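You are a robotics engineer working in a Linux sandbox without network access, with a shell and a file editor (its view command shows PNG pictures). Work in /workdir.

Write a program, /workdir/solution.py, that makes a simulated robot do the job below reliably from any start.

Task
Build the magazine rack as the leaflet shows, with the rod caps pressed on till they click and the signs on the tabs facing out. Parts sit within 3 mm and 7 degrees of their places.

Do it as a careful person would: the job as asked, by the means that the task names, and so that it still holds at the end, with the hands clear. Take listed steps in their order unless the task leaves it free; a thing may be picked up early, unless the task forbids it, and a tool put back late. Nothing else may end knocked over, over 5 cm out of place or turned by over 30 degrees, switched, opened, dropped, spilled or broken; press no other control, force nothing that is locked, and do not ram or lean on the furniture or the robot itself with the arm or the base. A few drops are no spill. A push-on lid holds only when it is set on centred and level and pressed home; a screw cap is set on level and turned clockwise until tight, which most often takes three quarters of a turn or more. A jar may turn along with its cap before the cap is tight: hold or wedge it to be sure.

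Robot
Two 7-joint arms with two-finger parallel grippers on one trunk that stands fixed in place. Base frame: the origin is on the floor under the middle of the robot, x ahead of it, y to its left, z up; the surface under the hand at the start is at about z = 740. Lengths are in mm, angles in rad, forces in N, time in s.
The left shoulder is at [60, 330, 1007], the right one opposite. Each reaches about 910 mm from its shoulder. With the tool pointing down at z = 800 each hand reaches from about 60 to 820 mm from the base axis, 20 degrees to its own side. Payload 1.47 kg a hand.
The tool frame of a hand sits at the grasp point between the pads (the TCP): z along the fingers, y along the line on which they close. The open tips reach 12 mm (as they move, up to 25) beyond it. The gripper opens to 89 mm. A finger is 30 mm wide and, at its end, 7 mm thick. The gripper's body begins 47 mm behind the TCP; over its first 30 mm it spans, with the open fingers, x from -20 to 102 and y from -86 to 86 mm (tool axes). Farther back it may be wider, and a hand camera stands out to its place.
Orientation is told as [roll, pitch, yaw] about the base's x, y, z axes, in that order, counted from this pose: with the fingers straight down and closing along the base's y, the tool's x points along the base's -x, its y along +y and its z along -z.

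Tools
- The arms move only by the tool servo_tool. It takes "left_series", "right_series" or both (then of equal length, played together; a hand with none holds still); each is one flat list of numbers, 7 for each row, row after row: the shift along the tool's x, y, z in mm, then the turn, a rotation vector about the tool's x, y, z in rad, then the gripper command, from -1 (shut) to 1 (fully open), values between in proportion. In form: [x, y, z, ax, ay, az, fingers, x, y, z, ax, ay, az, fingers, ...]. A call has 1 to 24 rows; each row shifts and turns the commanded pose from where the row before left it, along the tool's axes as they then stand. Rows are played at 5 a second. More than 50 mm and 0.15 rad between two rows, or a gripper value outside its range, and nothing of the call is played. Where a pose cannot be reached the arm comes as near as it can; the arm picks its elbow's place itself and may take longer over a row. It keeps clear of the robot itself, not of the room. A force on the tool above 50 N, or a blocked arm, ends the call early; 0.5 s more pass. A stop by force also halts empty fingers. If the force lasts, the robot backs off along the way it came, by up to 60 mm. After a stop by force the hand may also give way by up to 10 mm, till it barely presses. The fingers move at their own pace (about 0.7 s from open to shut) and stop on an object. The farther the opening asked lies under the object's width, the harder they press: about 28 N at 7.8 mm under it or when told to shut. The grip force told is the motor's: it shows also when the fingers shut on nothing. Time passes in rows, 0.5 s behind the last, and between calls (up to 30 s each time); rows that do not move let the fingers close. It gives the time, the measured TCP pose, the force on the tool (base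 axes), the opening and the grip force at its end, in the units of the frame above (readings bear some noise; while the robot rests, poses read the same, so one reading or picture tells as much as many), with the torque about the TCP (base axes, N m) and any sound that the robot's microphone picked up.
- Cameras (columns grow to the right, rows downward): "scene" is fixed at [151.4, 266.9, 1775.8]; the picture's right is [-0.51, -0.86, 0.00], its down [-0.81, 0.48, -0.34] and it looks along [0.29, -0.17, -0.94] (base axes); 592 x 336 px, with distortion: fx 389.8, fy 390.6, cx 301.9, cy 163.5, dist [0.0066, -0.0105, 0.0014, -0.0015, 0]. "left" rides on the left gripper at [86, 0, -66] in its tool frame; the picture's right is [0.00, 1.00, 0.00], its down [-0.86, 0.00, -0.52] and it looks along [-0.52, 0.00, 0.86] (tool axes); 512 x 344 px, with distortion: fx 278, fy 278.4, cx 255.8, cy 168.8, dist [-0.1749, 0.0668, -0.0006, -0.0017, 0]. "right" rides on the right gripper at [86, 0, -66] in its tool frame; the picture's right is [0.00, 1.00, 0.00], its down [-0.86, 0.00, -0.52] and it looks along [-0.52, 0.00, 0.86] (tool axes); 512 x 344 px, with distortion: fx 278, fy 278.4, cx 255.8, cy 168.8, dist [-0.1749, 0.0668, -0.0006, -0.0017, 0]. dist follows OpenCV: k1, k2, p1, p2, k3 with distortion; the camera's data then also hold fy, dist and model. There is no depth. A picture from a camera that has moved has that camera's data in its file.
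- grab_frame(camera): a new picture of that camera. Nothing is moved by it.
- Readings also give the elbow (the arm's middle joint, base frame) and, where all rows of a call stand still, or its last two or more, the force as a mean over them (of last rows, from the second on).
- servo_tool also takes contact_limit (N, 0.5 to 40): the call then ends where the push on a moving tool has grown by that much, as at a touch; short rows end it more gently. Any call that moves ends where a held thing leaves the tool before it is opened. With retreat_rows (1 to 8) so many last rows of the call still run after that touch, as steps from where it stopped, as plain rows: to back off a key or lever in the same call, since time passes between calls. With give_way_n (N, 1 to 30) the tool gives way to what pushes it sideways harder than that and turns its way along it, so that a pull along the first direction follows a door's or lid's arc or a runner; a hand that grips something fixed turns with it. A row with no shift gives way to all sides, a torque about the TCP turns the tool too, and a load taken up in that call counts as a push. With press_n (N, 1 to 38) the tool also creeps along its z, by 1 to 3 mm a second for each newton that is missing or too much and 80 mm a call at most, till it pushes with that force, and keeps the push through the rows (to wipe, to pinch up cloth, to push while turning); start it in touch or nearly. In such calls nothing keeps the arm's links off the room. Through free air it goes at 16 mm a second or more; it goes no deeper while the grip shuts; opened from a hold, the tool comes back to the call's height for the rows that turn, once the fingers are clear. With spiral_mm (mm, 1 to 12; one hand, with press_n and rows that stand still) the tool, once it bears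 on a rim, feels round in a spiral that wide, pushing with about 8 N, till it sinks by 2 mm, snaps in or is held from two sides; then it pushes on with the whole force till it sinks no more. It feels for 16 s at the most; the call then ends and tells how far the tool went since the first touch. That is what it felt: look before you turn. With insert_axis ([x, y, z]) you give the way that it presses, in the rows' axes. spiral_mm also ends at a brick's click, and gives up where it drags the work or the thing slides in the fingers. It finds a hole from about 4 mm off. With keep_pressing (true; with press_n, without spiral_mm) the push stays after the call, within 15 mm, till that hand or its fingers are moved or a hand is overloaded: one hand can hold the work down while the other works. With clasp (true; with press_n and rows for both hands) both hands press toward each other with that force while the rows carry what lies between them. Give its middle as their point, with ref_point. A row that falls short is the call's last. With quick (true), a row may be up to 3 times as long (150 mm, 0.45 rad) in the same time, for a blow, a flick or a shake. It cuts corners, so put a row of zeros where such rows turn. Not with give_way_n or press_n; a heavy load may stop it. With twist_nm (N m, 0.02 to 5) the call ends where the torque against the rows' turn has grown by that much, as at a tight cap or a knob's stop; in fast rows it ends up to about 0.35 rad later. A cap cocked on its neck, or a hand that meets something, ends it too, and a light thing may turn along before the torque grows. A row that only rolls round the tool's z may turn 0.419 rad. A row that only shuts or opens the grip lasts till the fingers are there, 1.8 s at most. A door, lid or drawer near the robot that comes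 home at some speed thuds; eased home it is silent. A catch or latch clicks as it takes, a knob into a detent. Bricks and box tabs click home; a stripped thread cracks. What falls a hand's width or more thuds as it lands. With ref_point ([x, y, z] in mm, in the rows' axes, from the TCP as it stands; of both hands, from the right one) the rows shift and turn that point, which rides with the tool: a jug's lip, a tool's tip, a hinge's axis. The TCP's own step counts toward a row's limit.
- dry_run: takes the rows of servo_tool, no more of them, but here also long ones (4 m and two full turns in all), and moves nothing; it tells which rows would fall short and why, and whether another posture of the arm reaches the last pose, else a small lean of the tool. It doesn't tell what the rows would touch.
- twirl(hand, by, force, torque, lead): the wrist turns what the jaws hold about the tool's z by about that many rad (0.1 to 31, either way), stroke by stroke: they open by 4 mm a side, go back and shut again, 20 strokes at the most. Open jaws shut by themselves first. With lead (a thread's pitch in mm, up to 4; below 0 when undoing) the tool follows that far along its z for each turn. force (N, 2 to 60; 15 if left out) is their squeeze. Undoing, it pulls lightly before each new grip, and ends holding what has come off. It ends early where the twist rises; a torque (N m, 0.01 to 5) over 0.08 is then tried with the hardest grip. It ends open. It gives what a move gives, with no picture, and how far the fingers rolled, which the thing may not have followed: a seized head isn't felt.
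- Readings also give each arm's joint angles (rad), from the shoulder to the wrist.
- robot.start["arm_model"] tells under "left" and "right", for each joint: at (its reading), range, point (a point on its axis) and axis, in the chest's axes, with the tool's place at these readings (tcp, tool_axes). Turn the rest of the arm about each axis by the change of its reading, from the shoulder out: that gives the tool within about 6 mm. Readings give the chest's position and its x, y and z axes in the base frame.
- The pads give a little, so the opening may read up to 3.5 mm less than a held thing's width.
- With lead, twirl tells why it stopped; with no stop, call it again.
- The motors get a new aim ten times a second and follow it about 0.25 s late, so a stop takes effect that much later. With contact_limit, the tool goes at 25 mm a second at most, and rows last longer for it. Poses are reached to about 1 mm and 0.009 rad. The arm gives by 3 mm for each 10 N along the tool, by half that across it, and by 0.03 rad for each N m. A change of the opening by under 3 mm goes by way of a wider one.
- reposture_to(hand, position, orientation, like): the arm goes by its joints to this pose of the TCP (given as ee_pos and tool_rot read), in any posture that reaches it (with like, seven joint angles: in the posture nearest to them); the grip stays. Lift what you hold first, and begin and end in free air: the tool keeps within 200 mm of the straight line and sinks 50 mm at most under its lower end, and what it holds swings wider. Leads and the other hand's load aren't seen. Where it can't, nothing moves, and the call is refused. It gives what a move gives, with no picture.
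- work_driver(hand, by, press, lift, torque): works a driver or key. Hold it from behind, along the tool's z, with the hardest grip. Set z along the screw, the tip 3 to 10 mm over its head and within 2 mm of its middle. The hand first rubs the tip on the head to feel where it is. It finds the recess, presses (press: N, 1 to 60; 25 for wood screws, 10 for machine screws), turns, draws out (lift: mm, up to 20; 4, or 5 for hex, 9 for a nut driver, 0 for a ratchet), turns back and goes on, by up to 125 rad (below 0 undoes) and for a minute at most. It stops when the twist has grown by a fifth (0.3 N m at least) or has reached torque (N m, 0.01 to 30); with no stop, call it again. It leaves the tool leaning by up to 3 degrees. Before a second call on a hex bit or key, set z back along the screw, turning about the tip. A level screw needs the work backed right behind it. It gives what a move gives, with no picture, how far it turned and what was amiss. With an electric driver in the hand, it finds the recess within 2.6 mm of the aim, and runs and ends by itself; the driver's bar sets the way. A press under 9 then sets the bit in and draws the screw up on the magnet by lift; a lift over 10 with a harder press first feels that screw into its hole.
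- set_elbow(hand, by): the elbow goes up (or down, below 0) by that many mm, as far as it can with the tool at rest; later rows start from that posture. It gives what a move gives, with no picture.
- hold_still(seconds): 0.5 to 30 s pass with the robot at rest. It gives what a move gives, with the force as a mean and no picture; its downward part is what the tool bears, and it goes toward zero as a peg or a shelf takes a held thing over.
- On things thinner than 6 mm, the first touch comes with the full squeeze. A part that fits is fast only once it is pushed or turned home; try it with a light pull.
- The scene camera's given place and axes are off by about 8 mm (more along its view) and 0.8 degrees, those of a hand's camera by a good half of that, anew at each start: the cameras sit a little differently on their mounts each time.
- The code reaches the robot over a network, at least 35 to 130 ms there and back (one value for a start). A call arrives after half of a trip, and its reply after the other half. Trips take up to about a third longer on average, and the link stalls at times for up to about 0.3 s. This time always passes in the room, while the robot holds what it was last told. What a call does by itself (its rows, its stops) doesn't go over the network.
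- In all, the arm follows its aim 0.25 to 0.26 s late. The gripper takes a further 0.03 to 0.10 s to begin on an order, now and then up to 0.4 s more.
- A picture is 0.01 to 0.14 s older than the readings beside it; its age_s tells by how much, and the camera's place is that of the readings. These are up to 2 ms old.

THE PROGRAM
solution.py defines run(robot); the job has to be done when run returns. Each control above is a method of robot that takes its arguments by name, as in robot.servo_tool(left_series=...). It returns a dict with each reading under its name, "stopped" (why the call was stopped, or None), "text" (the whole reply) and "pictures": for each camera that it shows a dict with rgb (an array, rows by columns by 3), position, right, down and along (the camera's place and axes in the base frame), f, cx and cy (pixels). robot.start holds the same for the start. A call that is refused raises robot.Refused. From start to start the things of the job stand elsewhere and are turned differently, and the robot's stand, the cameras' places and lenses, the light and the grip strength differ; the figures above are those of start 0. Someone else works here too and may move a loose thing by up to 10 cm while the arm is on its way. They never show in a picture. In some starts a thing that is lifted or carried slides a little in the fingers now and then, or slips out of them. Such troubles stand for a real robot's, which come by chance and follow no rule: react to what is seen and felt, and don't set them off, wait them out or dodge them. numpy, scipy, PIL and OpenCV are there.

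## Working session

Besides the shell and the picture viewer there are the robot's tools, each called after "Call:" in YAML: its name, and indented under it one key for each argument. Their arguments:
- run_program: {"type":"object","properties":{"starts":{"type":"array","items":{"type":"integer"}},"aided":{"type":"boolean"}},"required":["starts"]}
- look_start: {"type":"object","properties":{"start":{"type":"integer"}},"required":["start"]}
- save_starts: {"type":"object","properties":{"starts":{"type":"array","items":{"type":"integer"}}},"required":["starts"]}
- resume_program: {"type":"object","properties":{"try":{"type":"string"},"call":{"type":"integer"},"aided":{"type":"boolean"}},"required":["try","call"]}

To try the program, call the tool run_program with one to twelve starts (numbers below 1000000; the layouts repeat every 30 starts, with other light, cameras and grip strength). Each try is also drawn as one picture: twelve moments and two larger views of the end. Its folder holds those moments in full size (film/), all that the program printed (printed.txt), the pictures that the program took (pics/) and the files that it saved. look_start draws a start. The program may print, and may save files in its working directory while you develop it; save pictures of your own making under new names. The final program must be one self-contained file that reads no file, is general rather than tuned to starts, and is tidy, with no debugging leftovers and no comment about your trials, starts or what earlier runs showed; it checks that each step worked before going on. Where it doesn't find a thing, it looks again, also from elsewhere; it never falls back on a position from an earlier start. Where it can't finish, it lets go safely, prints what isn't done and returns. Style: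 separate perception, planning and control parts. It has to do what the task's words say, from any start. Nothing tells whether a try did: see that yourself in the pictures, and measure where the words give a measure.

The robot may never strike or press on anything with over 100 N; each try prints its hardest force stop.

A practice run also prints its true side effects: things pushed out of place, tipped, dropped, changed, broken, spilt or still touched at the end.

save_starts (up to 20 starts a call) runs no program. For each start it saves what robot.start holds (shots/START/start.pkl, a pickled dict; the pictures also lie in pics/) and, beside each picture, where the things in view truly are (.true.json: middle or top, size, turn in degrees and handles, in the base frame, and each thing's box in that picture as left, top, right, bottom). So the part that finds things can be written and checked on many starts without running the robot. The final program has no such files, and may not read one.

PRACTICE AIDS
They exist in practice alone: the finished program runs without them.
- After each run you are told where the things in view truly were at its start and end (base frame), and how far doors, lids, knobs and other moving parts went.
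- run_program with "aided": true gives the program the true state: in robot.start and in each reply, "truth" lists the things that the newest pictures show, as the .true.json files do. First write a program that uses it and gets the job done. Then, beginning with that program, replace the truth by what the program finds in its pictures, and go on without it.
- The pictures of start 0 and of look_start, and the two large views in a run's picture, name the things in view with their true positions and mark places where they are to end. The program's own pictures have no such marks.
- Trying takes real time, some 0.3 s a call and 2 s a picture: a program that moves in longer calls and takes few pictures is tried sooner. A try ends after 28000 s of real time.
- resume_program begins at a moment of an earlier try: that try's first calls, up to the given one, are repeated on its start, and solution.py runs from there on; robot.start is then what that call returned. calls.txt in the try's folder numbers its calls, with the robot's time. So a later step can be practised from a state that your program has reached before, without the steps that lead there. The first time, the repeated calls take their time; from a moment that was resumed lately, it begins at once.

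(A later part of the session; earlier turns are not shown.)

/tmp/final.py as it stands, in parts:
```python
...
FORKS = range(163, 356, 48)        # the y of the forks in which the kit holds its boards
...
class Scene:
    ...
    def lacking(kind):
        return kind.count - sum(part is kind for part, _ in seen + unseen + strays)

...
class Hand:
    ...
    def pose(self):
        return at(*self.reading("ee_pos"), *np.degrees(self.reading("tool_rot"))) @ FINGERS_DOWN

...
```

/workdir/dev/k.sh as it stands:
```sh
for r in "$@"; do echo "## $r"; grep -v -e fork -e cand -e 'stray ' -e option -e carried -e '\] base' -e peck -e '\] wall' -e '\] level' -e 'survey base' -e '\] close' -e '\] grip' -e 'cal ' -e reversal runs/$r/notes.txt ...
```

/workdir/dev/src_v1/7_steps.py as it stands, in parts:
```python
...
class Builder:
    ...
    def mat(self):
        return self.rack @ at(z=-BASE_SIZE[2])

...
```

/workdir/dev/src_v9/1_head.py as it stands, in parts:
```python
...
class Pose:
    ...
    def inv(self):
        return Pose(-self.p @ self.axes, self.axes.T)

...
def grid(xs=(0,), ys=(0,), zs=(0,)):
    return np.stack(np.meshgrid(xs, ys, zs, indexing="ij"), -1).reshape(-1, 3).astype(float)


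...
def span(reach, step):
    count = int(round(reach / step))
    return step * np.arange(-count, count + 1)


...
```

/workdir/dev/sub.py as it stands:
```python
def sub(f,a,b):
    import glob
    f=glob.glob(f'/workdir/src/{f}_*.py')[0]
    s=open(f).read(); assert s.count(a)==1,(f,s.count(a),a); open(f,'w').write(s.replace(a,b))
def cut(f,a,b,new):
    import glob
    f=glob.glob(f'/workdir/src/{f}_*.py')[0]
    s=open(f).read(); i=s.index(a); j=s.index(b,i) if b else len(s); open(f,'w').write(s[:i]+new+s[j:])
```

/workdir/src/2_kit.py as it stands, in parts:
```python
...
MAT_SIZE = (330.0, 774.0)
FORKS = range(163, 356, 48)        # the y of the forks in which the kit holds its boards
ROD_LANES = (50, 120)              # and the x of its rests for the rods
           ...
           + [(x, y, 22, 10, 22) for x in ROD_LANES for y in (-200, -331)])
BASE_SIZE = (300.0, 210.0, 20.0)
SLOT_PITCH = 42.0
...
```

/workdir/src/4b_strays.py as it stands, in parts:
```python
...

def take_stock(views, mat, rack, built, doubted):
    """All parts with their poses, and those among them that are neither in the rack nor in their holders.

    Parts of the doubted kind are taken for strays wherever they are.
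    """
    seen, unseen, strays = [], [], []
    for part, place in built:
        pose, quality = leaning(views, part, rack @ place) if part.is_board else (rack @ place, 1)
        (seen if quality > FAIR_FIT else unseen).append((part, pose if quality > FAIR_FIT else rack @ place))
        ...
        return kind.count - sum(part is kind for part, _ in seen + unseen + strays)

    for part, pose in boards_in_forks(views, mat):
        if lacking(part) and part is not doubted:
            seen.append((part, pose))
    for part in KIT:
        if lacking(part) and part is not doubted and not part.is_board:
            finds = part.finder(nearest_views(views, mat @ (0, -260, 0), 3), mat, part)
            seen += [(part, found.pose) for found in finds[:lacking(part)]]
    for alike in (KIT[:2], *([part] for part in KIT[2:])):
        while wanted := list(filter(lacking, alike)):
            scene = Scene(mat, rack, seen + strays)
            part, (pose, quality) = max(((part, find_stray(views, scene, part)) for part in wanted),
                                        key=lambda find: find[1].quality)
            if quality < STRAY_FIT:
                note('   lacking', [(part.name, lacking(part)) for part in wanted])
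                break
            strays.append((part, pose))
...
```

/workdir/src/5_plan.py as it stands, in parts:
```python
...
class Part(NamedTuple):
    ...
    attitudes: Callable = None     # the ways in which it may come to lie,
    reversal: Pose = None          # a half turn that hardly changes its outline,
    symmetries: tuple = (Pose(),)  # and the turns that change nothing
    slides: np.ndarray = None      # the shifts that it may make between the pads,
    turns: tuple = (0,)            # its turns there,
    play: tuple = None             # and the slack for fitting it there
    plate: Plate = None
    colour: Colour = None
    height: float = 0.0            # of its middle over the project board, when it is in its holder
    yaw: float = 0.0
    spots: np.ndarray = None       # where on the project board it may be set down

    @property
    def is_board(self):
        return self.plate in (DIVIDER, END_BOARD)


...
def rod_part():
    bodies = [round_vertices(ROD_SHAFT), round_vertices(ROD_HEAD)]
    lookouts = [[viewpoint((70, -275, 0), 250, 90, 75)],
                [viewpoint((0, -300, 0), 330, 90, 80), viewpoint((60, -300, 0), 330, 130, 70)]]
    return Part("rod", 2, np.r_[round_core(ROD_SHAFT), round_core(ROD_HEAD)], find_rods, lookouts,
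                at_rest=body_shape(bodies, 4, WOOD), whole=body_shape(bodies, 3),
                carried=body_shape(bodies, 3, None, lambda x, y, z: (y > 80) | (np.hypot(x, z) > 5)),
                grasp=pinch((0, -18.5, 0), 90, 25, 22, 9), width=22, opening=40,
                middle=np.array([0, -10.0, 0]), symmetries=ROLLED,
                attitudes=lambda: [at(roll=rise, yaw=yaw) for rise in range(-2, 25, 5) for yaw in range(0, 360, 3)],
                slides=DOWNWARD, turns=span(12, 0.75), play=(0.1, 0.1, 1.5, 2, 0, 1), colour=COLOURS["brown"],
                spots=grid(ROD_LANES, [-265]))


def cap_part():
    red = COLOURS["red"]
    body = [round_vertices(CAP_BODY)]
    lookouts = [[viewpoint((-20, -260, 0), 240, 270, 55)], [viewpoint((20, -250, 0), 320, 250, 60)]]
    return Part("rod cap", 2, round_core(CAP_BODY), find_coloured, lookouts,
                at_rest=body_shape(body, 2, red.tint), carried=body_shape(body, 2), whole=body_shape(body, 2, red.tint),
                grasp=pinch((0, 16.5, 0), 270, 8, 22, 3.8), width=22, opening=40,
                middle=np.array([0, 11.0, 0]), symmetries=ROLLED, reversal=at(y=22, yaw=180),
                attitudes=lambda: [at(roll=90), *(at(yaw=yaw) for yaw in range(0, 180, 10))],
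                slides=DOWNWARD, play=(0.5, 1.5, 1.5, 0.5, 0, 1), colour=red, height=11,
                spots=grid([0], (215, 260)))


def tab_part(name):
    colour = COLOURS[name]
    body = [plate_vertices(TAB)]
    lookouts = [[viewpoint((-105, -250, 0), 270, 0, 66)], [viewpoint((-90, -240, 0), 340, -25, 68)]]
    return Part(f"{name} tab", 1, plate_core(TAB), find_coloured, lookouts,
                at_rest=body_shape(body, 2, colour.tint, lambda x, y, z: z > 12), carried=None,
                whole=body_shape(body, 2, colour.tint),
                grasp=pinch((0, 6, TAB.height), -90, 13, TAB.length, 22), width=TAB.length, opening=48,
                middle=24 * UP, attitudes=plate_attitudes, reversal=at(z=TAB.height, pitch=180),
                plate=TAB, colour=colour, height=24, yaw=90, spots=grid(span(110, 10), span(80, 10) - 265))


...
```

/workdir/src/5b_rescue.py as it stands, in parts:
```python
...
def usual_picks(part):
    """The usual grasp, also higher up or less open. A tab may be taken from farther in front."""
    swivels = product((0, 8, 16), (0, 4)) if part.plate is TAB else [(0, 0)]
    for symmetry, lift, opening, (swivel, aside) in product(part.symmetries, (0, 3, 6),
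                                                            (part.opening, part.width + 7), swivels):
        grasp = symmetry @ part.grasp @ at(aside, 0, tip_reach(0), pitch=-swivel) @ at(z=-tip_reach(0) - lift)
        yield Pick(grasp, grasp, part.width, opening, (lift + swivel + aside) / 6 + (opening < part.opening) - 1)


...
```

Call:
run_program:
  starts: [2,6,8,12,14]

```text
start 2: the program ran to its end; ended at 1123 s after 706 calls; force stops 0; side effects: none; picture: runs/052_start2/film.png
truly, at the start (base frame, mm): end board middle [465.0, 417.0, 829.0], turned -90.0 degrees; divider middle [465.0, 465.0, 811.0], turned -90.0 degrees; divider middle [465.0, 369.0, 811.0], turned -90.0 degrees; divider middle [465.0, 273.0, 811.0], turned -90.0 degrees; end board middle [465.0, 321.0, 829.0], turned -90.0 degrees; tie rod middle [516.0, -155.0, 767.0], turned 0.0 degrees; tie rod middle [586.0, -155.0, 767.0], turned 0.0 degrees; season tab middle [355.0, -181.0, 769.0], turned -90.0 degrees; season tab middle [355.0, -55.0, 769.0], turned -90.0 degrees; season tab middle [355.0, -244.0, 769.0], turned -90.0 degrees; season tab middle [355.0, -118.0, 769.0], turned -90.0 degrees; rod cap middle [440.0, -109.0, 760.0], turned -90.0 degrees; rod cap middle [440.0, -189.0, 760.0], turned -90.0 degrees; rack base middle [465.0, 110.0, 759.0], turned -90.0 degrees; rack project board middle [465.0, 110.0, 754.0], turned -90.0 degrees; rack leaflet middle [792.0, 68.0, 873.0], turned -87.0 degrees
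truly, at the end (base frame, mm): end board middle [477.0, 194.0, 839.0], turned -90.0 degrees; divider middle [477.0, 68.0, 821.0], turned -90.0 degrees; divider middle [477.0, 110.0, 821.0], turned -90.0 degrees; divider middle [477.0, 152.0, 821.0], turned -90.0 degrees; end board middle [477.0, 26.0, 839.0], turned -90.0 degrees; tie rod middle [589.0, 108.0, 843.0], turned 0.0 degrees; tie rod middle [365.0, 107.0, 843.0], turned 180.0 degrees; season tab middle [355.0, -181.0, 769.0], turned -90.0 degrees; season tab middle [355.0, -55.0, 769.0], turned -90.0 degrees; season tab middle [355.0, -244.0, 769.0], turned -90.0 degrees; season tab middle [355.0, -118.0, 769.0], turned -90.0 degrees; rod cap middle [589.0, 211.0, 843.0], turned 0.0 degrees; rod cap middle [365.0, 210.0, 843.0], turned 180.0 degrees; rack leaflet middle [792.0, 68.0, 873.0], turned -87.0 degrees; rack base middle [465.0, 110.0, 759.0], turned -90.0 degrees; rack project board middle [465.0, 110.0, 754.0], turned -90.0 degrees
Looking again, since the rod has left the fingers.
Looking again, since the rod has left the fingers.
Looking again, since the rod has left the fingers.
Looking again, since the rod cap has left the fingers.
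Looking again, since the rod cap could not be taken from its holder.
The rack is built.

start 6: the program ran to its end; ended at 664 s after 452 calls; force stops 0; side effects: none; picture: runs/052_start6/film.png
truly, at the start (base frame, mm): end board middle [415.0, 467.0, 829.0], turned -90.0 degrees; divider middle [415.0, 515.0, 811.0], turned -90.0 degrees; divider middle [415.0, 419.0, 811.0], turned -90.0 degrees; divider middle [415.0, 323.0, 811.0], turned -90.0 degrees; end board middle [415.0, 371.0, 829.0], turned -90.0 degrees; tie rod middle [466.0, -105.0, 767.0], turned 0.0 degrees; tie rod middle [536.0, -105.0, 767.0], turned 0.0 degrees; season tab middle [305.0, -131.0, 769.0], turned -90.0 degrees; season tab middle [305.0, -5.0, 769.0], turned -90.0 degrees; season tab middle [305.0, -194.0, 769.0], turned -90.0 degrees; season tab middle [305.0, -68.0, 769.0], turned -90.0 degrees; rod cap middle [390.0, -59.0, 760.0], turned -90.0 degrees; rod cap middle [390.0, -139.0, 760.0], turned -90.0 degrees; rack base middle [415.0, 160.0, 759.0], turned -90.0 degrees; rack project board middle [415.0, 160.0, 754.0], turned -90.0 degrees; rack leaflet middle [757.0, 113.0, 873.0], turned -101.0 degrees
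truly, at the end (base frame, mm): end board middle [426.0, 244.0, 839.0], turned -90.0 degrees; divider middle [427.0, 160.0, 821.0], turned -90.0 degrees; divider middle [427.0, 118.0, 821.0], turned -90.0 degrees; divider middle [427.0, 202.0, 821.0], turned -90.0 degrees; end board middle [427.0, 76.0, 839.0], turned -90.0 degrees; tie rod middle [539.0, 158.0, 843.0], turned 0.0 degrees; tie rod middle [315.0, 158.0, 843.0], turned 0.0 degrees; season tab middle [305.0, -131.0, 769.0], turned -90.0 degrees; season tab middle [305.0, -5.0, 769.0], turned -90.0 degrees; season tab middle [305.0, -194.0, 769.0], turned -90.0 degrees; season tab middle [305.0, -68.0, 769.0], turned -90.0 degrees; rod cap middle [532.0, 178.0, 780.0], turned 98.0 degrees; rod cap middle [314.0, 261.0, 843.0], turned 1.0 degrees
Looking again, since the rod has left the fingers.
Looking again, since the rod cap has left the fingers.
Stopped at: far cap, since the rod cap lies where the fingers cannot get at it.
Not done: far cap

start 8: the program ran to its end; ended at 961 s after 699 calls; force stops 0; side effects: none; picture: runs/052_start8/film.png
truly, at the start (base frame, mm): end board middle [465.0, 367.0, 829.0], turned -90.0 degrees; divider middle [465.0, 415.0, 811.0], turned -90.0 degrees; divider middle [465.0, 319.0, 811.0], turned -90.0 degrees; divider middle [465.0, 223.0, 811.0], turned -90.0 degrees; end board middle [465.0, 271.0, 829.0], turned -90.0 degrees; tie rod middle [516.0, -205.0, 767.0], turned 0.0 degrees; tie rod middle [586.0, -205.0, 767.0], turned 0.0 degrees; season tab middle [355.0, -231.0, 769.0], turned -90.0 degrees; season tab middle [355.0, -105.0, 769.0], turned -90.0 degrees; season tab middle [355.0, -294.0, 769.0], turned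 -90.0 degrees; season tab middle [355.0, -168.0, 769.0], turned -90.0 degrees; rod cap middle [440.0, -159.0, 760.0], turned -90.0 degrees; rod cap middle [440.0, -239.0, 760.0], turned -90.0 degrees; rack base middle [465.0, 60.0, 759.0], turned -90.0 degrees; rack project board middle [465.0, 60.0, 754.0], turned -90.0 degrees
truly, at the end (base frame, mm): end board middle [477.0, -24.0, 839.0], turned -90.0 degrees; divider middle [477.0, 18.0, 821.0], turned -90.0 degrees; divider middle [477.0, 102.0, 821.0], turned -90.0 degrees; divider middle [477.0, 60.0, 821.0], turned -90.0 degrees; end board middle [477.0, 144.0, 839.0], turned -90.0 degrees; tie rod middle [589.0, 58.0, 843.0], turned 0.0 degrees; tie rod middle [365.0, 56.0, 843.0], turned 0.0 degrees; season tab middle [355.0, -231.0, 769.0], turned -90.0 degrees; season tab middle [355.0, -294.0, 769.0], turned -90.0 degrees; season tab middle [355.0, -168.0, 769.0], turned -90.0 degrees; rod cap middle [365.0, 159.0, 843.0], turned 0.0 degrees; rod cap middle [589.0, 161.0, 843.0], turned 0.0 degrees; rack base middle [465.0, 60.0, 759.0], turned -90.0 degrees; rack project board middle [465.0, 60.0, 754.0], turned -90.0 degrees; rack leaflet middle [810.0, 60.0, 873.0], turned -79.0 degrees
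Looking again, since the rod cap has left the fingers.
Looking again, since the rod cap has left the fingers.
Looking again, since the rod cap has left the fingers.
Looking again, since the rod cap could not be taken from its holder.
The rack is built.

start 12: the program ran to its end; ended at 673 s after 471 calls; force stops 0; side effects: none; picture: runs/052_start12/film.png
truly, at the start (base frame, mm): end board middle [465.0, 317.0, 829.0], turned -90.0 degrees; divider middle [465.0, 365.0, 811.0], turned -90.0 degrees; divider middle [465.0, 269.0, 811.0], turned -90.0 degrees; divider middle [465.0, 173.0, 811.0], turned -90.0 degrees; end board middle [465.0, 221.0, 829.0], turned -90.0 degrees; tie rod middle [516.0, -255.0, 767.0], turned 0.0 degrees; tie rod middle [586.0, -255.0, 767.0], turned 0.0 degrees; season tab middle [355.0, -281.0, 769.0], turned -90.0 degrees; season tab middle [355.0, -155.0, 769.0], turned -90.0 degrees; season tab middle [355.0, -344.0, 769.0], turned -90.0 degrees; season tab middle [355.0, -218.0, 769.0], turned -90.0 degrees; rod cap middle [440.0, -209.0, 760.0], turned -90.0 degrees; rod cap middle [440.0, -289.0, 760.0], turned -90.0 degrees; rack base middle [465.0, 10.0, 759.0], turned -90.0 degrees; rack project board middle [465.0, 10.0, 754.0], turned -90.0 degrees; rack leaflet middle [820.0, -14.0, 873.0], turned -97.0 degrees
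truly, at the end (base frame, mm): end board middle [476.0, -74.0, 839.0], turned -90.0 degrees; divider middle [476.0, -32.0, 821.0], turned -90.0 degrees; divider middle [476.0, 10.0, 821.0], turned -90.0 degrees; divider middle [477.0, 52.0, 821.0], turned -90.0 degrees; end board middle [477.0, 94.0, 839.0], turned -90.0 degrees; tie rod middle [365.0, 8.0, 843.0], turned 0.0 degrees; tie rod middle [588.0, 8.0, 843.0], turned 0.0 degrees; season tab middle [355.0, -281.0, 769.0], turned -90.0 degrees; season tab middle [355.0, -155.0, 769.0], turned -90.0 degrees; season tab middle [355.0, -344.0, 769.0], turned -90.0 degrees; season tab middle [355.0, -218.0, 769.0], turned -90.0 degrees; rod cap middle [365.0, 111.0, 843.0], turned 180.0 degrees
Looking again, since the rod has left the fingers.
Looking again, since the rod cap has left the fingers.
Stopped at: far cap, since the rod cap lies where the fingers cannot get at it.
Not done: far cap

start 14: the program ran to its end; ended at 1778 s after 984 calls; force stops 0; side effects: none; picture: runs/052_start14/film.png
truly, at the start (base frame, mm): end board middle [415.0, 417.0, 829.0], turned -90.0 degrees; divider middle [415.0, 465.0, 811.0], turned -90.0 degrees; divider middle [415.0, 369.0, 811.0], turned -90.0 degrees; divider middle [415.0, 273.0, 811.0], turned -90.0 degrees; end board middle [415.0, 321.0, 829.0], turned -90.0 degrees; tie rod middle [466.0, -155.0, 767.0], turned 0.0 degrees; tie rod middle [536.0, -155.0, 767.0], turned 0.0 degrees; season tab middle [305.0, -181.0, 769.0], turned -90.0 degrees; season tab middle [305.0, -55.0, 769.0], turned -90.0 degrees; season tab middle [305.0, -244.0, 769.0], turned -90.0 degrees; season tab middle [305.0, -118.0, 769.0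], turned -90.0 degrees; rod cap middle [390.0, -109.0, 760.0], turned -90.0 degrees; rod cap middle [390.0, -189.0, 760.0], turned -90.0 degrees; rack base middle [415.0, 110.0, 759.0], turned -90.0 degrees; rack project board middle [415.0, 110.0, 754.0], turned -90.0 degrees; rack leaflet middle [778.0, 128.0, 873.0], turned -108.0 degrees
truly, at the end (base frame, mm): end board middle [426.0, 26.0, 839.0], turned -90.0 degrees; divider middle [426.0, 68.0, 821.0], turned -90.0 degrees; divider middle [427.0, 152.0, 821.0], turned -90.0 degrees; divider middle [427.0, 110.0, 821.0], turned -90.0 degrees; end board middle [426.0, 194.0, 839.0], turned -90.0 degrees; tie rod middle [464.0, -153.0, 767.0], turned 0.0 degrees; tie rod middle [534.0, -154.0, 767.0], turned 0.0 degrees; season tab middle [307.0, -181.0, 769.0], turned -90.0 degrees; season tab middle [305.0, -55.0, 769.0], turned -90.0 degrees; season tab middle [305.0, -244.0, 769.0], turned -90.0 degrees; season tab middle [305.0, -118.0, 769.0], turned -90.0 degrees; rod cap middle [390.0, -109.0, 760.0], turned -90.0 degrees; rod cap middle [390.0, -189.0, 760.0], turned -81.0 degrees; rack base middle [415.0, 110.0, 759.0], turned -90.0 degrees; rack project board middle [415.0, 110.0, 754.0], turned -90.0 degrees; rack leaflet middle [778.0, 128.0, 873.0], turned -108.0 degrees
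Looking again, since the rod has left the fingers.
Looking again, since the rod has left the fingers.
Looking again, since the rod could not be taken from its holder.
Stopped at: near rod, since the rod could not be got back.
Not done: near rod, far rod, near cap, far cap
```

```bash
cd /workdir; for s in 2 6 8 12 14; do echo "## $s"; dev/k.sh 052_start$s | sed -n '/DROP/,$p' | grep -e DROP -e Looking -e strays -e "pick [lr][ei][fg][th]" -e "draw" -e Stopped -e blocked -e beyond -e ===== -e lacking| grep -v "lifted\|draw out \[\]"| cut -c1-165 | head -34; done
```

```text
## 2
[182] DROP rod [ 366.39 -183.05  844.31    0.08    0.      0.01]
[185] Looking again, since the rod has left the fingers
[224] strays [('rod', [-63.4, -294.2, 13.68, -2.53, 16.29, 4.43])]
[226] pick right grasp [ -5. -28.  19. -16. -24.  97.] open 40 scoop 0 axis [-0.06  0.38 -0.92] at [ -61. -321.   35.]
[249] Looking again, since the rod has left the fingers
[288]    lacking [('rod', 1)]
[288] strays []
[325] strays [('rod', [-99.98, -129.1, 93.51, -0.38, 5.92, 0.27])]
[327] pick right grasp [ -0. -25.  14.  -0. -25.  90.] open 40 scoop 0 axis [-0.1   0.42 -0.9 ] at [ -98. -154.  108.]
[338] draw out [array([ 0.3 ,  0.33,  0.4 ,  0.12, -0.41,  0.25]), array([161.69,   1.2 , -73.46,   0.12,  -0.41,   0.25])]
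[364] ===== far rod
[383] DROP rod [ 589.55 -123.2   843.97    0.01   -0.      0.07]
[386] Looking again, since the rod has left the fingers
[425] strays [('rod', [124.19, -232.3, 41.12, 20.17, 5.87, 2.04])]
[427] pick right grasp [ -0. -25.  14.  -0. -25.  90.] open 40 scoop 0 axis [-0.1   0.71 -0.7 ] at [ 126. -261.   46.]
[438] draw out [array([-39.07,   6.06, -47.45,   1.2 ,  19.54,   2.03]), array([  6.83,   8.31, -93.3 ,   1.2 ,  19.54,   2.03])]
[455] ===== near cap
[491] ===== far cap
[500] DROP rod cap [ 438.55 -120.41  888.38    0.74   -0.11   -0.28]
[503] Looking again, since the rod cap has left the fingers
[543] strays []
[572] Looking again, since the rod cap could not be taken from its holder
[613] strays [('rod cap', [35.12, -227.32, 13.64, -1.02, 4.84, 17.18])]
[615] pick left grasp [-13.  20.  23.  30.  -7. -94.] open 40 scoop 0 axis [ 0.45 -0.02 -0.89] at [  18. -211.   38.]
[665] strays [('rod cap', [41.99, -228.28, 12.11, 5.78, 3.22, 12.56])]
[667] pick left grasp [-12.  20.  21.  30.  -7. -94.] open 40 scoop 0 axis [ 0.45  0.05 -0.89] at [  28. -213.   35.]
## 6
[183] DROP rod [ 314.67 -104.21  844.76   -0.06   -0.1     0.12]
[186] Looking again, since the rod has left the fingers
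[227] strays [('rod', [-27.45, -243.47, 20.23, 23.82, -7.68, 22.21])]
[229] pick right grasp [ 5. 45. 20. 15.  0. 90.] open 24 scoop 0 axis [-0.28  0.31 -0.91] at [ -39. -213.   57.]
[240] draw out [array([-28.36,  62.76, -41.25,   4.24,  17.03,  27.78]), array([ -2.86,  77.26, -50.78,   4.24,  17.03,  27.78])]
[288] strays []
[331] ===== far rod
[363] ===== near cap
[396] ===== far cap
[405] DROP rod cap [477.25 153.7  952.42   0.44   0.11   0.26]
[408] Looking again, since the rod cap has left the fingers
[449] strays [('rod cap', [115.45, 17.52, 23.57, 90.82, 1.96, -16.73])]
[450] beyond 0
[450] Stopped at: far cap, since the rod cap lies where the fingers cannot get at it.
## 8
[328] DROP rod cap [ 439.96 -168.37  832.24    0.49    0.11   -0.31]
[331] Looking again, since the rod cap has left the fingers
[370] strays [('rod cap', [-22.51, -245.98, 21.89, -86.05, -1.82, -173.87])]
[372] pick left grasp [  0. -13.   0.  90.  60.   0.] open 38 scoop 0 axis [-0.02 -0.07 -1.  ] at [ -22. -245.   35.]
[427] strays [('rod cap', [-1.88, 254.95, 14.47, -4.15, -0.96, 5.77])]
[429] pick left grasp [  0.  19.  21.   0.  -8. -90.] open 40 scoop 0 axis [ 0.04 -0.21 -0.98] at [ -4. 276.  34.]
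[488] ===== far cap
[499] DROP rod cap [ 439.46 -251.97  832.26    0.15    0.     -0.41]
[502] Looking again, since the rod cap has left the fingers
[543] strays []
[556] DROP rod cap [498.96 -70.93 952.57   0.1    0.17   5.06]
[559] Looking again, since the rod cap has left the fingers
[598] strays []
[618] Looking again, since the rod cap could not be taken from its holder
[657] strays [('rod cap', [70.46, -150.99, 11.62, 3.92, -15.81, 153.38])]
[659] pick left grasp [  5.  19.  20. -15.  -8. -88.] open 40 scoop 0 axis [ 0.02  0.07 -1.  ] at [  63. -167.   34.]
## 12
[209] DROP rod [ 588.95 -211.17  843.89   -0.04    0.1     0.03]
[212] Looking again, since the rod has left the fingers
[251] strays [('rod', [123.03, -221.94, 89.79, 2.78, 48.9, 1.47])]
[253] pick right grasp [-10. -25.  10. -48. -17. 108.] open 40 scoop 0 axis [-0.06  0.45 -0.89] at [ 124. -248.  103.]
[264] draw out [array([-2.73, -1.58, -4.51, -0.25,  1.87, -0.52]), array([ 72.7 ,  -2.42, -42.74,  -0.25,   1.87,  -0.52])]
[308] ===== near cap
[342] ===== far cap
[351] DROP rod cap [555.08  66.09 953.21   0.01   0.    -0.07]
[354] Looking again, since the rod cap has left the fingers
[394]    lacking [('rod cap', 1)]
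[394] strays []
[431]    lacking [('rod cap', 1)]
[431] strays []
[468] strays [('rod cap', [86.06, 54.9, 46.2, -103.84, 13.73, 172.57])]
[469] beyond 0
[469] Stopped at: far cap, since the rod cap lies where the fingers cannot get at it.
## 14
[192] DROP rod [ 314.12 -183.43  844.66    0.05    0.16    0.08]
[195] Looking again, since the rod has left the fingers
[236] strays [('rod', [-54.65, -295.93, 11.38, -1.98, -5.04, 7.24])]
[238] pick right grasp [ 0. 45. 21.  0.  0. 90.] open 24 scoop 0 axis [ 0.09 -0.02 -1.  ] at [ -62. -251.   31.]
[295] strays []
[309] DROP rod [ 507.47 -236.54  798.32    0.18   -0.1     0.13]
[312] Looking again, since the rod has left the fingers
[355] strays []
[385] Looking again, since the rod could not be taken from its holder
[427] strays [('rod', [50.88, -349.59, 18.87, -0.01, 1.95, 0.01]), ('rod', [86.65, -347.64, 11.8, -2.18, 14.95, -6.93])]
[429] pick right grasp [ 0. 45. 21.  0.  0. 90.] open 24 scoop 0 axis [-0.03 -0.   -1.  ] at [  52. -305.   40.]
[487] strays [('rod', [49.8, -349.01, 18.75, -0.21, -13.68, -0.0]), ('rod', [86.61, -347.9, 11.59, -2.03, -10.27, -5.96])]
[489] pick right grasp [ 5. 70. 20. 15.  0. 90.] open 24 scoop 0 axis [-0.02 -0.   -1.  ] at [  50. -279.   39.]
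[545] strays [('rod', [49.85, -349.7, 19.44, -0.24, 11.9, -0.15]), ('rod', [86.49, -347.61, 12.44, -2.37, 10.0, -6.81])]
[547] pick right grasp [ -5.  95.  20. -15.   0.  90.] open 24 scoop 0 axis [ 0.05 -0.   -1.  ] at [  49. -255.   40.]
[603] strays [('rod', [49.98, -348.96, 19.4, -0.35, -5.35, -0.25]), ('rod', [86.73, -347.85, 11.64, -2.12, -13.08, -5.85])]
[605] pick right grasp [ 5. 45. 20. 15.  0. 90.] open 24 scoop 0 axis [-0.04 -0.03 -1.  ] at [  92. -302.   31.]
[662] strays [('rod', [49.92, -348.89, 19.9, -0.41, -7.38, -0.2]), ('rod', [120.27, -349.8, 19.82, -0.34, 0.99, -0.19])]
[664] pick right grasp [ 0. 45. 21.  0.  0. 90.] open 24 scoop 0 axis [-0.02 -0.01 -1.  ] at [ 121. -305.   41.]
[722] strays [('rod', [120.04, -349.18, 19.12, -0.28, -8.0, -0.17]), ('rod', [49.94, -348.83, 19.26, -0.34, -2.9, -0.28])]
[724] pick right grasp [ 5. 70. 20. 15.  0. 90.] open 24 scoop 0 axis [-0.12 -0.   -0.99] at [ 123. -279.   40.]
[782] strays [('rod', [49.9, -349.07, 19.64, -0.29, -9.54, -0.2]), ('rod', [120.84, -348.34, 19.61, -0.16, -0.61, -0.02])]
[784] pick right grasp [ 0. 95. 21.  0.  0. 90.] open 24 scoop 0 axis [ 0.01 -0.   -1.  ] at [ 121. -253.   40.]
[842] strays [('rod', [120.47, -348.82, 18.86, -0.17, -1.95, -0.09]), ('rod', [50.12, -348.81, 19.23, -0.55, 8.49, -0.37])]
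[844] pick right grasp [  0. 120.  21.   0.   0.  90.] open 24 scoop 0 axis [ 0.03 -0.   -1.  ] at [ 120. -229.   39.]
[902] strays [('rod', [50.07, -348.87, 18.78, -0.07, 1.47, -0.27]), ('rod', [120.77, -348.75, 19.04, -0.13, 6.42, -0.11])]
[904] pick right grasp [  0. 120.  21.   0.   0.  90.] open 24 scoop 0 axis [-0.03 -0.   -1.  ] at [  51. -229.   40.]
[962] strays [('rod', [120.51, -348.82, 19.8, -0.48, 36.72, -0.46]), ('rod', [49.76, -348.0, 19.51, -0.33, 9.19, -0.12])]
[964] pick right grasp [-15.  70.  15. -45.  -0.  90.] open 24 scoop 0 axis [ 0.14 -0.01 -0.99] at [ 118. -279.   40.]
[982] Stopped at: near rod, since the rod could not be got back.
```

```bash
cd /workdir && cat > /tmp/ed.py <<'E'
exec(open('dev/sub.py').read())
cut('2','''FORKS = range''','''BASE_SIZE =''','''FORKS = range(163, 356, 48)        # the y of the forks in which the kit holds its boards,
ROD_LANES = (50, 120)              # and the x at which it holds the small parts
CAP_LANE, TAB_LANE = -25, -110
# The holders on it as (x, y, length, width, height): board forks, tab rail, cap chocks and rod rests.
TAB_RAIL = (TAB_LANE, -260, 14, 232, 10)
HOLDERS = ([(x, y, 30, 19, 16) for x in (-80, 80) for y in FORKS]
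           + [TAB_RAIL]
           + [(CAP_LANE + x, y, 6, 26, 6) for x in (-13, 13) for y in (-219, -299)]
           + [(x, y, 22, 10, 22) for x in ROD_LANES for y in (-200, -331)])
''')
sub('5','''    height: float = 0.0            # of its middle over the project board, when it is in its holder
    yaw: float = 0.0
''','''    height: float = 0.0            # in its holder: the height of its middle over the project board,
    yaw: float = 0.0               # its heading
    lanes: tuple = ()              # and its x
''')
sub('5','spots=grid(ROD_LANES, [-265]))','lanes=ROD_LANES, spots=grid(ROD_LANES, [-265]))')
sub('5','spots=grid([0], (215, 260)))','lanes=(CAP_LANE,), spots=grid([0], (215, 260)))')
sub('5','''height=24, yaw=90, spots=grid(span(110, 10), span(80, 10) - 265))''','''height=24, yaw=90,
                lanes=(TAB_LANE,), spots=grid(span(110, 10), span(80, 10) - 265))''')
sub('4b','''            seen += [(part, found.pose) for found in finds[:lacking(part)]]
''','''            seen += [(part, pose) for pose, _ in finds if in_holder(part, mat.inv() @ pose)][:lacking(part)]
''')
sub('4b','''def take_stock(views''','''def in_holder(part, pose):
    return min(abs(pose.p[0] - lane) for lane in part.lanes) < 5 and abs(pose.yaw - part.yaw) < 12


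def take_stock(views''')
sub('5b','''    for symmetry, lift, opening, (swivel, aside) in product(part.symmetries, (0, 3, 6),
                                                            (part.opening, part.width + 7), swivels):''','''    lifts, openings = (0, 3, 6) if part.plate else (0, 2), (part.opening, part.width + 7)
    for symmetry, lift, opening, (swivel, aside) in product(part.symmetries, lifts, openings, swivels):''')
E
python3 /tmp/ed.py; sed -n '/^def find_coloured/,/^def /p' src/4_things.py; grep -n "def yaw" -A3 src/1_head.py; sed -n '/def get_back/,/def gets_to/p' src/7_steps.py
```

```text
def find_coloured(views, mat, part):
    """Small parts of one colour that lie or stand on the project board, right of the base."""
    level = mat @ at(z=part.height)
    spots = [Found(level @ Pose(spot), 1) for view in views for spot in colour_spots(view, part.colour, level)
             if -550 < spot[1] < -BASE_SIZE[1] / 2 - 15 and abs(spot[0]) < 220]
    candidates = []
    for spot, _ in distinct(spots, (8, 8, 9), 6):
        poses = [spot @ at(yaw=part.yaw + turn) @ Pose(-part.middle) for turn in span(10, 10)]
        candidates.append(next(search(views, part.at_rest, poses, grid(span(12, 1), span(12, 1)))))
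    return best_fits(views, part.at_rest, distinct(candidates, (10, 10, 9), 4), (2, 2, 0.5, 0.5, 0, 4))


def find_carried(view, part, guess):
76:    def yaw(self):
77-        return np.degrees(np.arctan2(-self.axes[0, 1], self.axes[1, 1]))
78-
79-
    def get_back(self, worker, part, place, missing):
        """Sees to it that a lost part is in its holder or in the worker's hand, unless it is in its place.

        Tells whether it is in its place.
        """
        self.sightings.clear()
        if self.right.holds(ROD_PART):
            self.leave(self.right)
        for hand in self.link.hands:
            hand.go(*self.way_for(hand, hand.aim)[:-1], step=20)
        tried, shifts = [], [(0, 0, 0), (40, 35, 0), (15, -35, 40)]
        for _ in range(10):
            things, strays = take_stock(self.survey(shifts[0]), self.mat, self.rack, self.built, missing and part)
            poses = [pose for kind, pose in strays if kind is part]
            note('strays', [(kind.name, P6(self.mat.inv() @ pose).tolist()) for kind, pose in strays])
            if not poses and sum(kind is part for kind, _ in things) < part.count:
                shifts.pop(0)
                if not shifts:
                    raise Trouble(f"the {part.name} is nowhere to be seen")
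                continue
            placed = part.plate is TAB and any(stands_in_slot(pose, self.rack @ place) for pose in poses)
            if placed or not poses or self.recover(worker, Scene(self.mat, self.rack, things), part, poses, tried):
                self.retreat(self.other(worker))
                worker.go(*self.way_for(worker, self.rack @ RESUMING["tabs" if part.plate is TAB else worker.side]))
                worker.raise_elbow()
                return placed
        raise Trouble(f"the {part.name} could not be got back")

    def recover(self, worker, scene, part, poses, tried):
        """One try at a stray part, in a way not tried yet. Tells whether the worker has it in its usual grasp."""
        for hand in self.link.hands:
            self.retreat(hand)
        if choice := self.choose_pick(worker, scene, part, poses, tried):
            hand, pose, pick = choice
            note('pick', hand.side, 'grasp', P6(pick.grasp @ FINGERS_DOWN).round(), 'open', round(pick.opening), 'scoop', round(np.degrees(pick.scoop)), 'axis', (pose @ pick.tool).axes[:, 2], 'at', (self.mat.inv() @ pose @ pick.tool.p).round())
            tried.append(pose @ pick.tool)
            self.spot = scene.free_spot(part, pose)
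            return self.pick_up(hand, part, pose, pick) and self.pass_on(hand, worker, part)
        if choice := part.is_board and self.choose_shove(worker, scene, part, poses, tried):
            hand, start, end = choice
            note('shove', hand.side, P6(self.mat.inv() @ start @ FINGERS_DOWN).round(), (end.p - start.p).round())
            tried.append(start)
            self.shove(hand, start, end)
            return False
        raise Trouble(f"the {part.name} lies where the fingers cannot get at it")

    def gets_to(self, hand, *tools):
```

```bash
cd /workdir; ls; wc -l src/*; ls runs | tail -5
```

```text
__pycache__
build.sh
dev
pics
runs
shots
solution.py
src
start0
survey.py
   123 src/1_head.py
    70 src/2_kit.py
   261 src/3_vision.py
   313 src/4_things.py
   323 src/4b_strays.py
   232 src/5_plan.py
   319 src/5b_rescue.py
   170 src/6_control.py
   837 src/7_steps.py
  2648 total
052_start12
052_start14
052_start2
052_start6
052_start8
```

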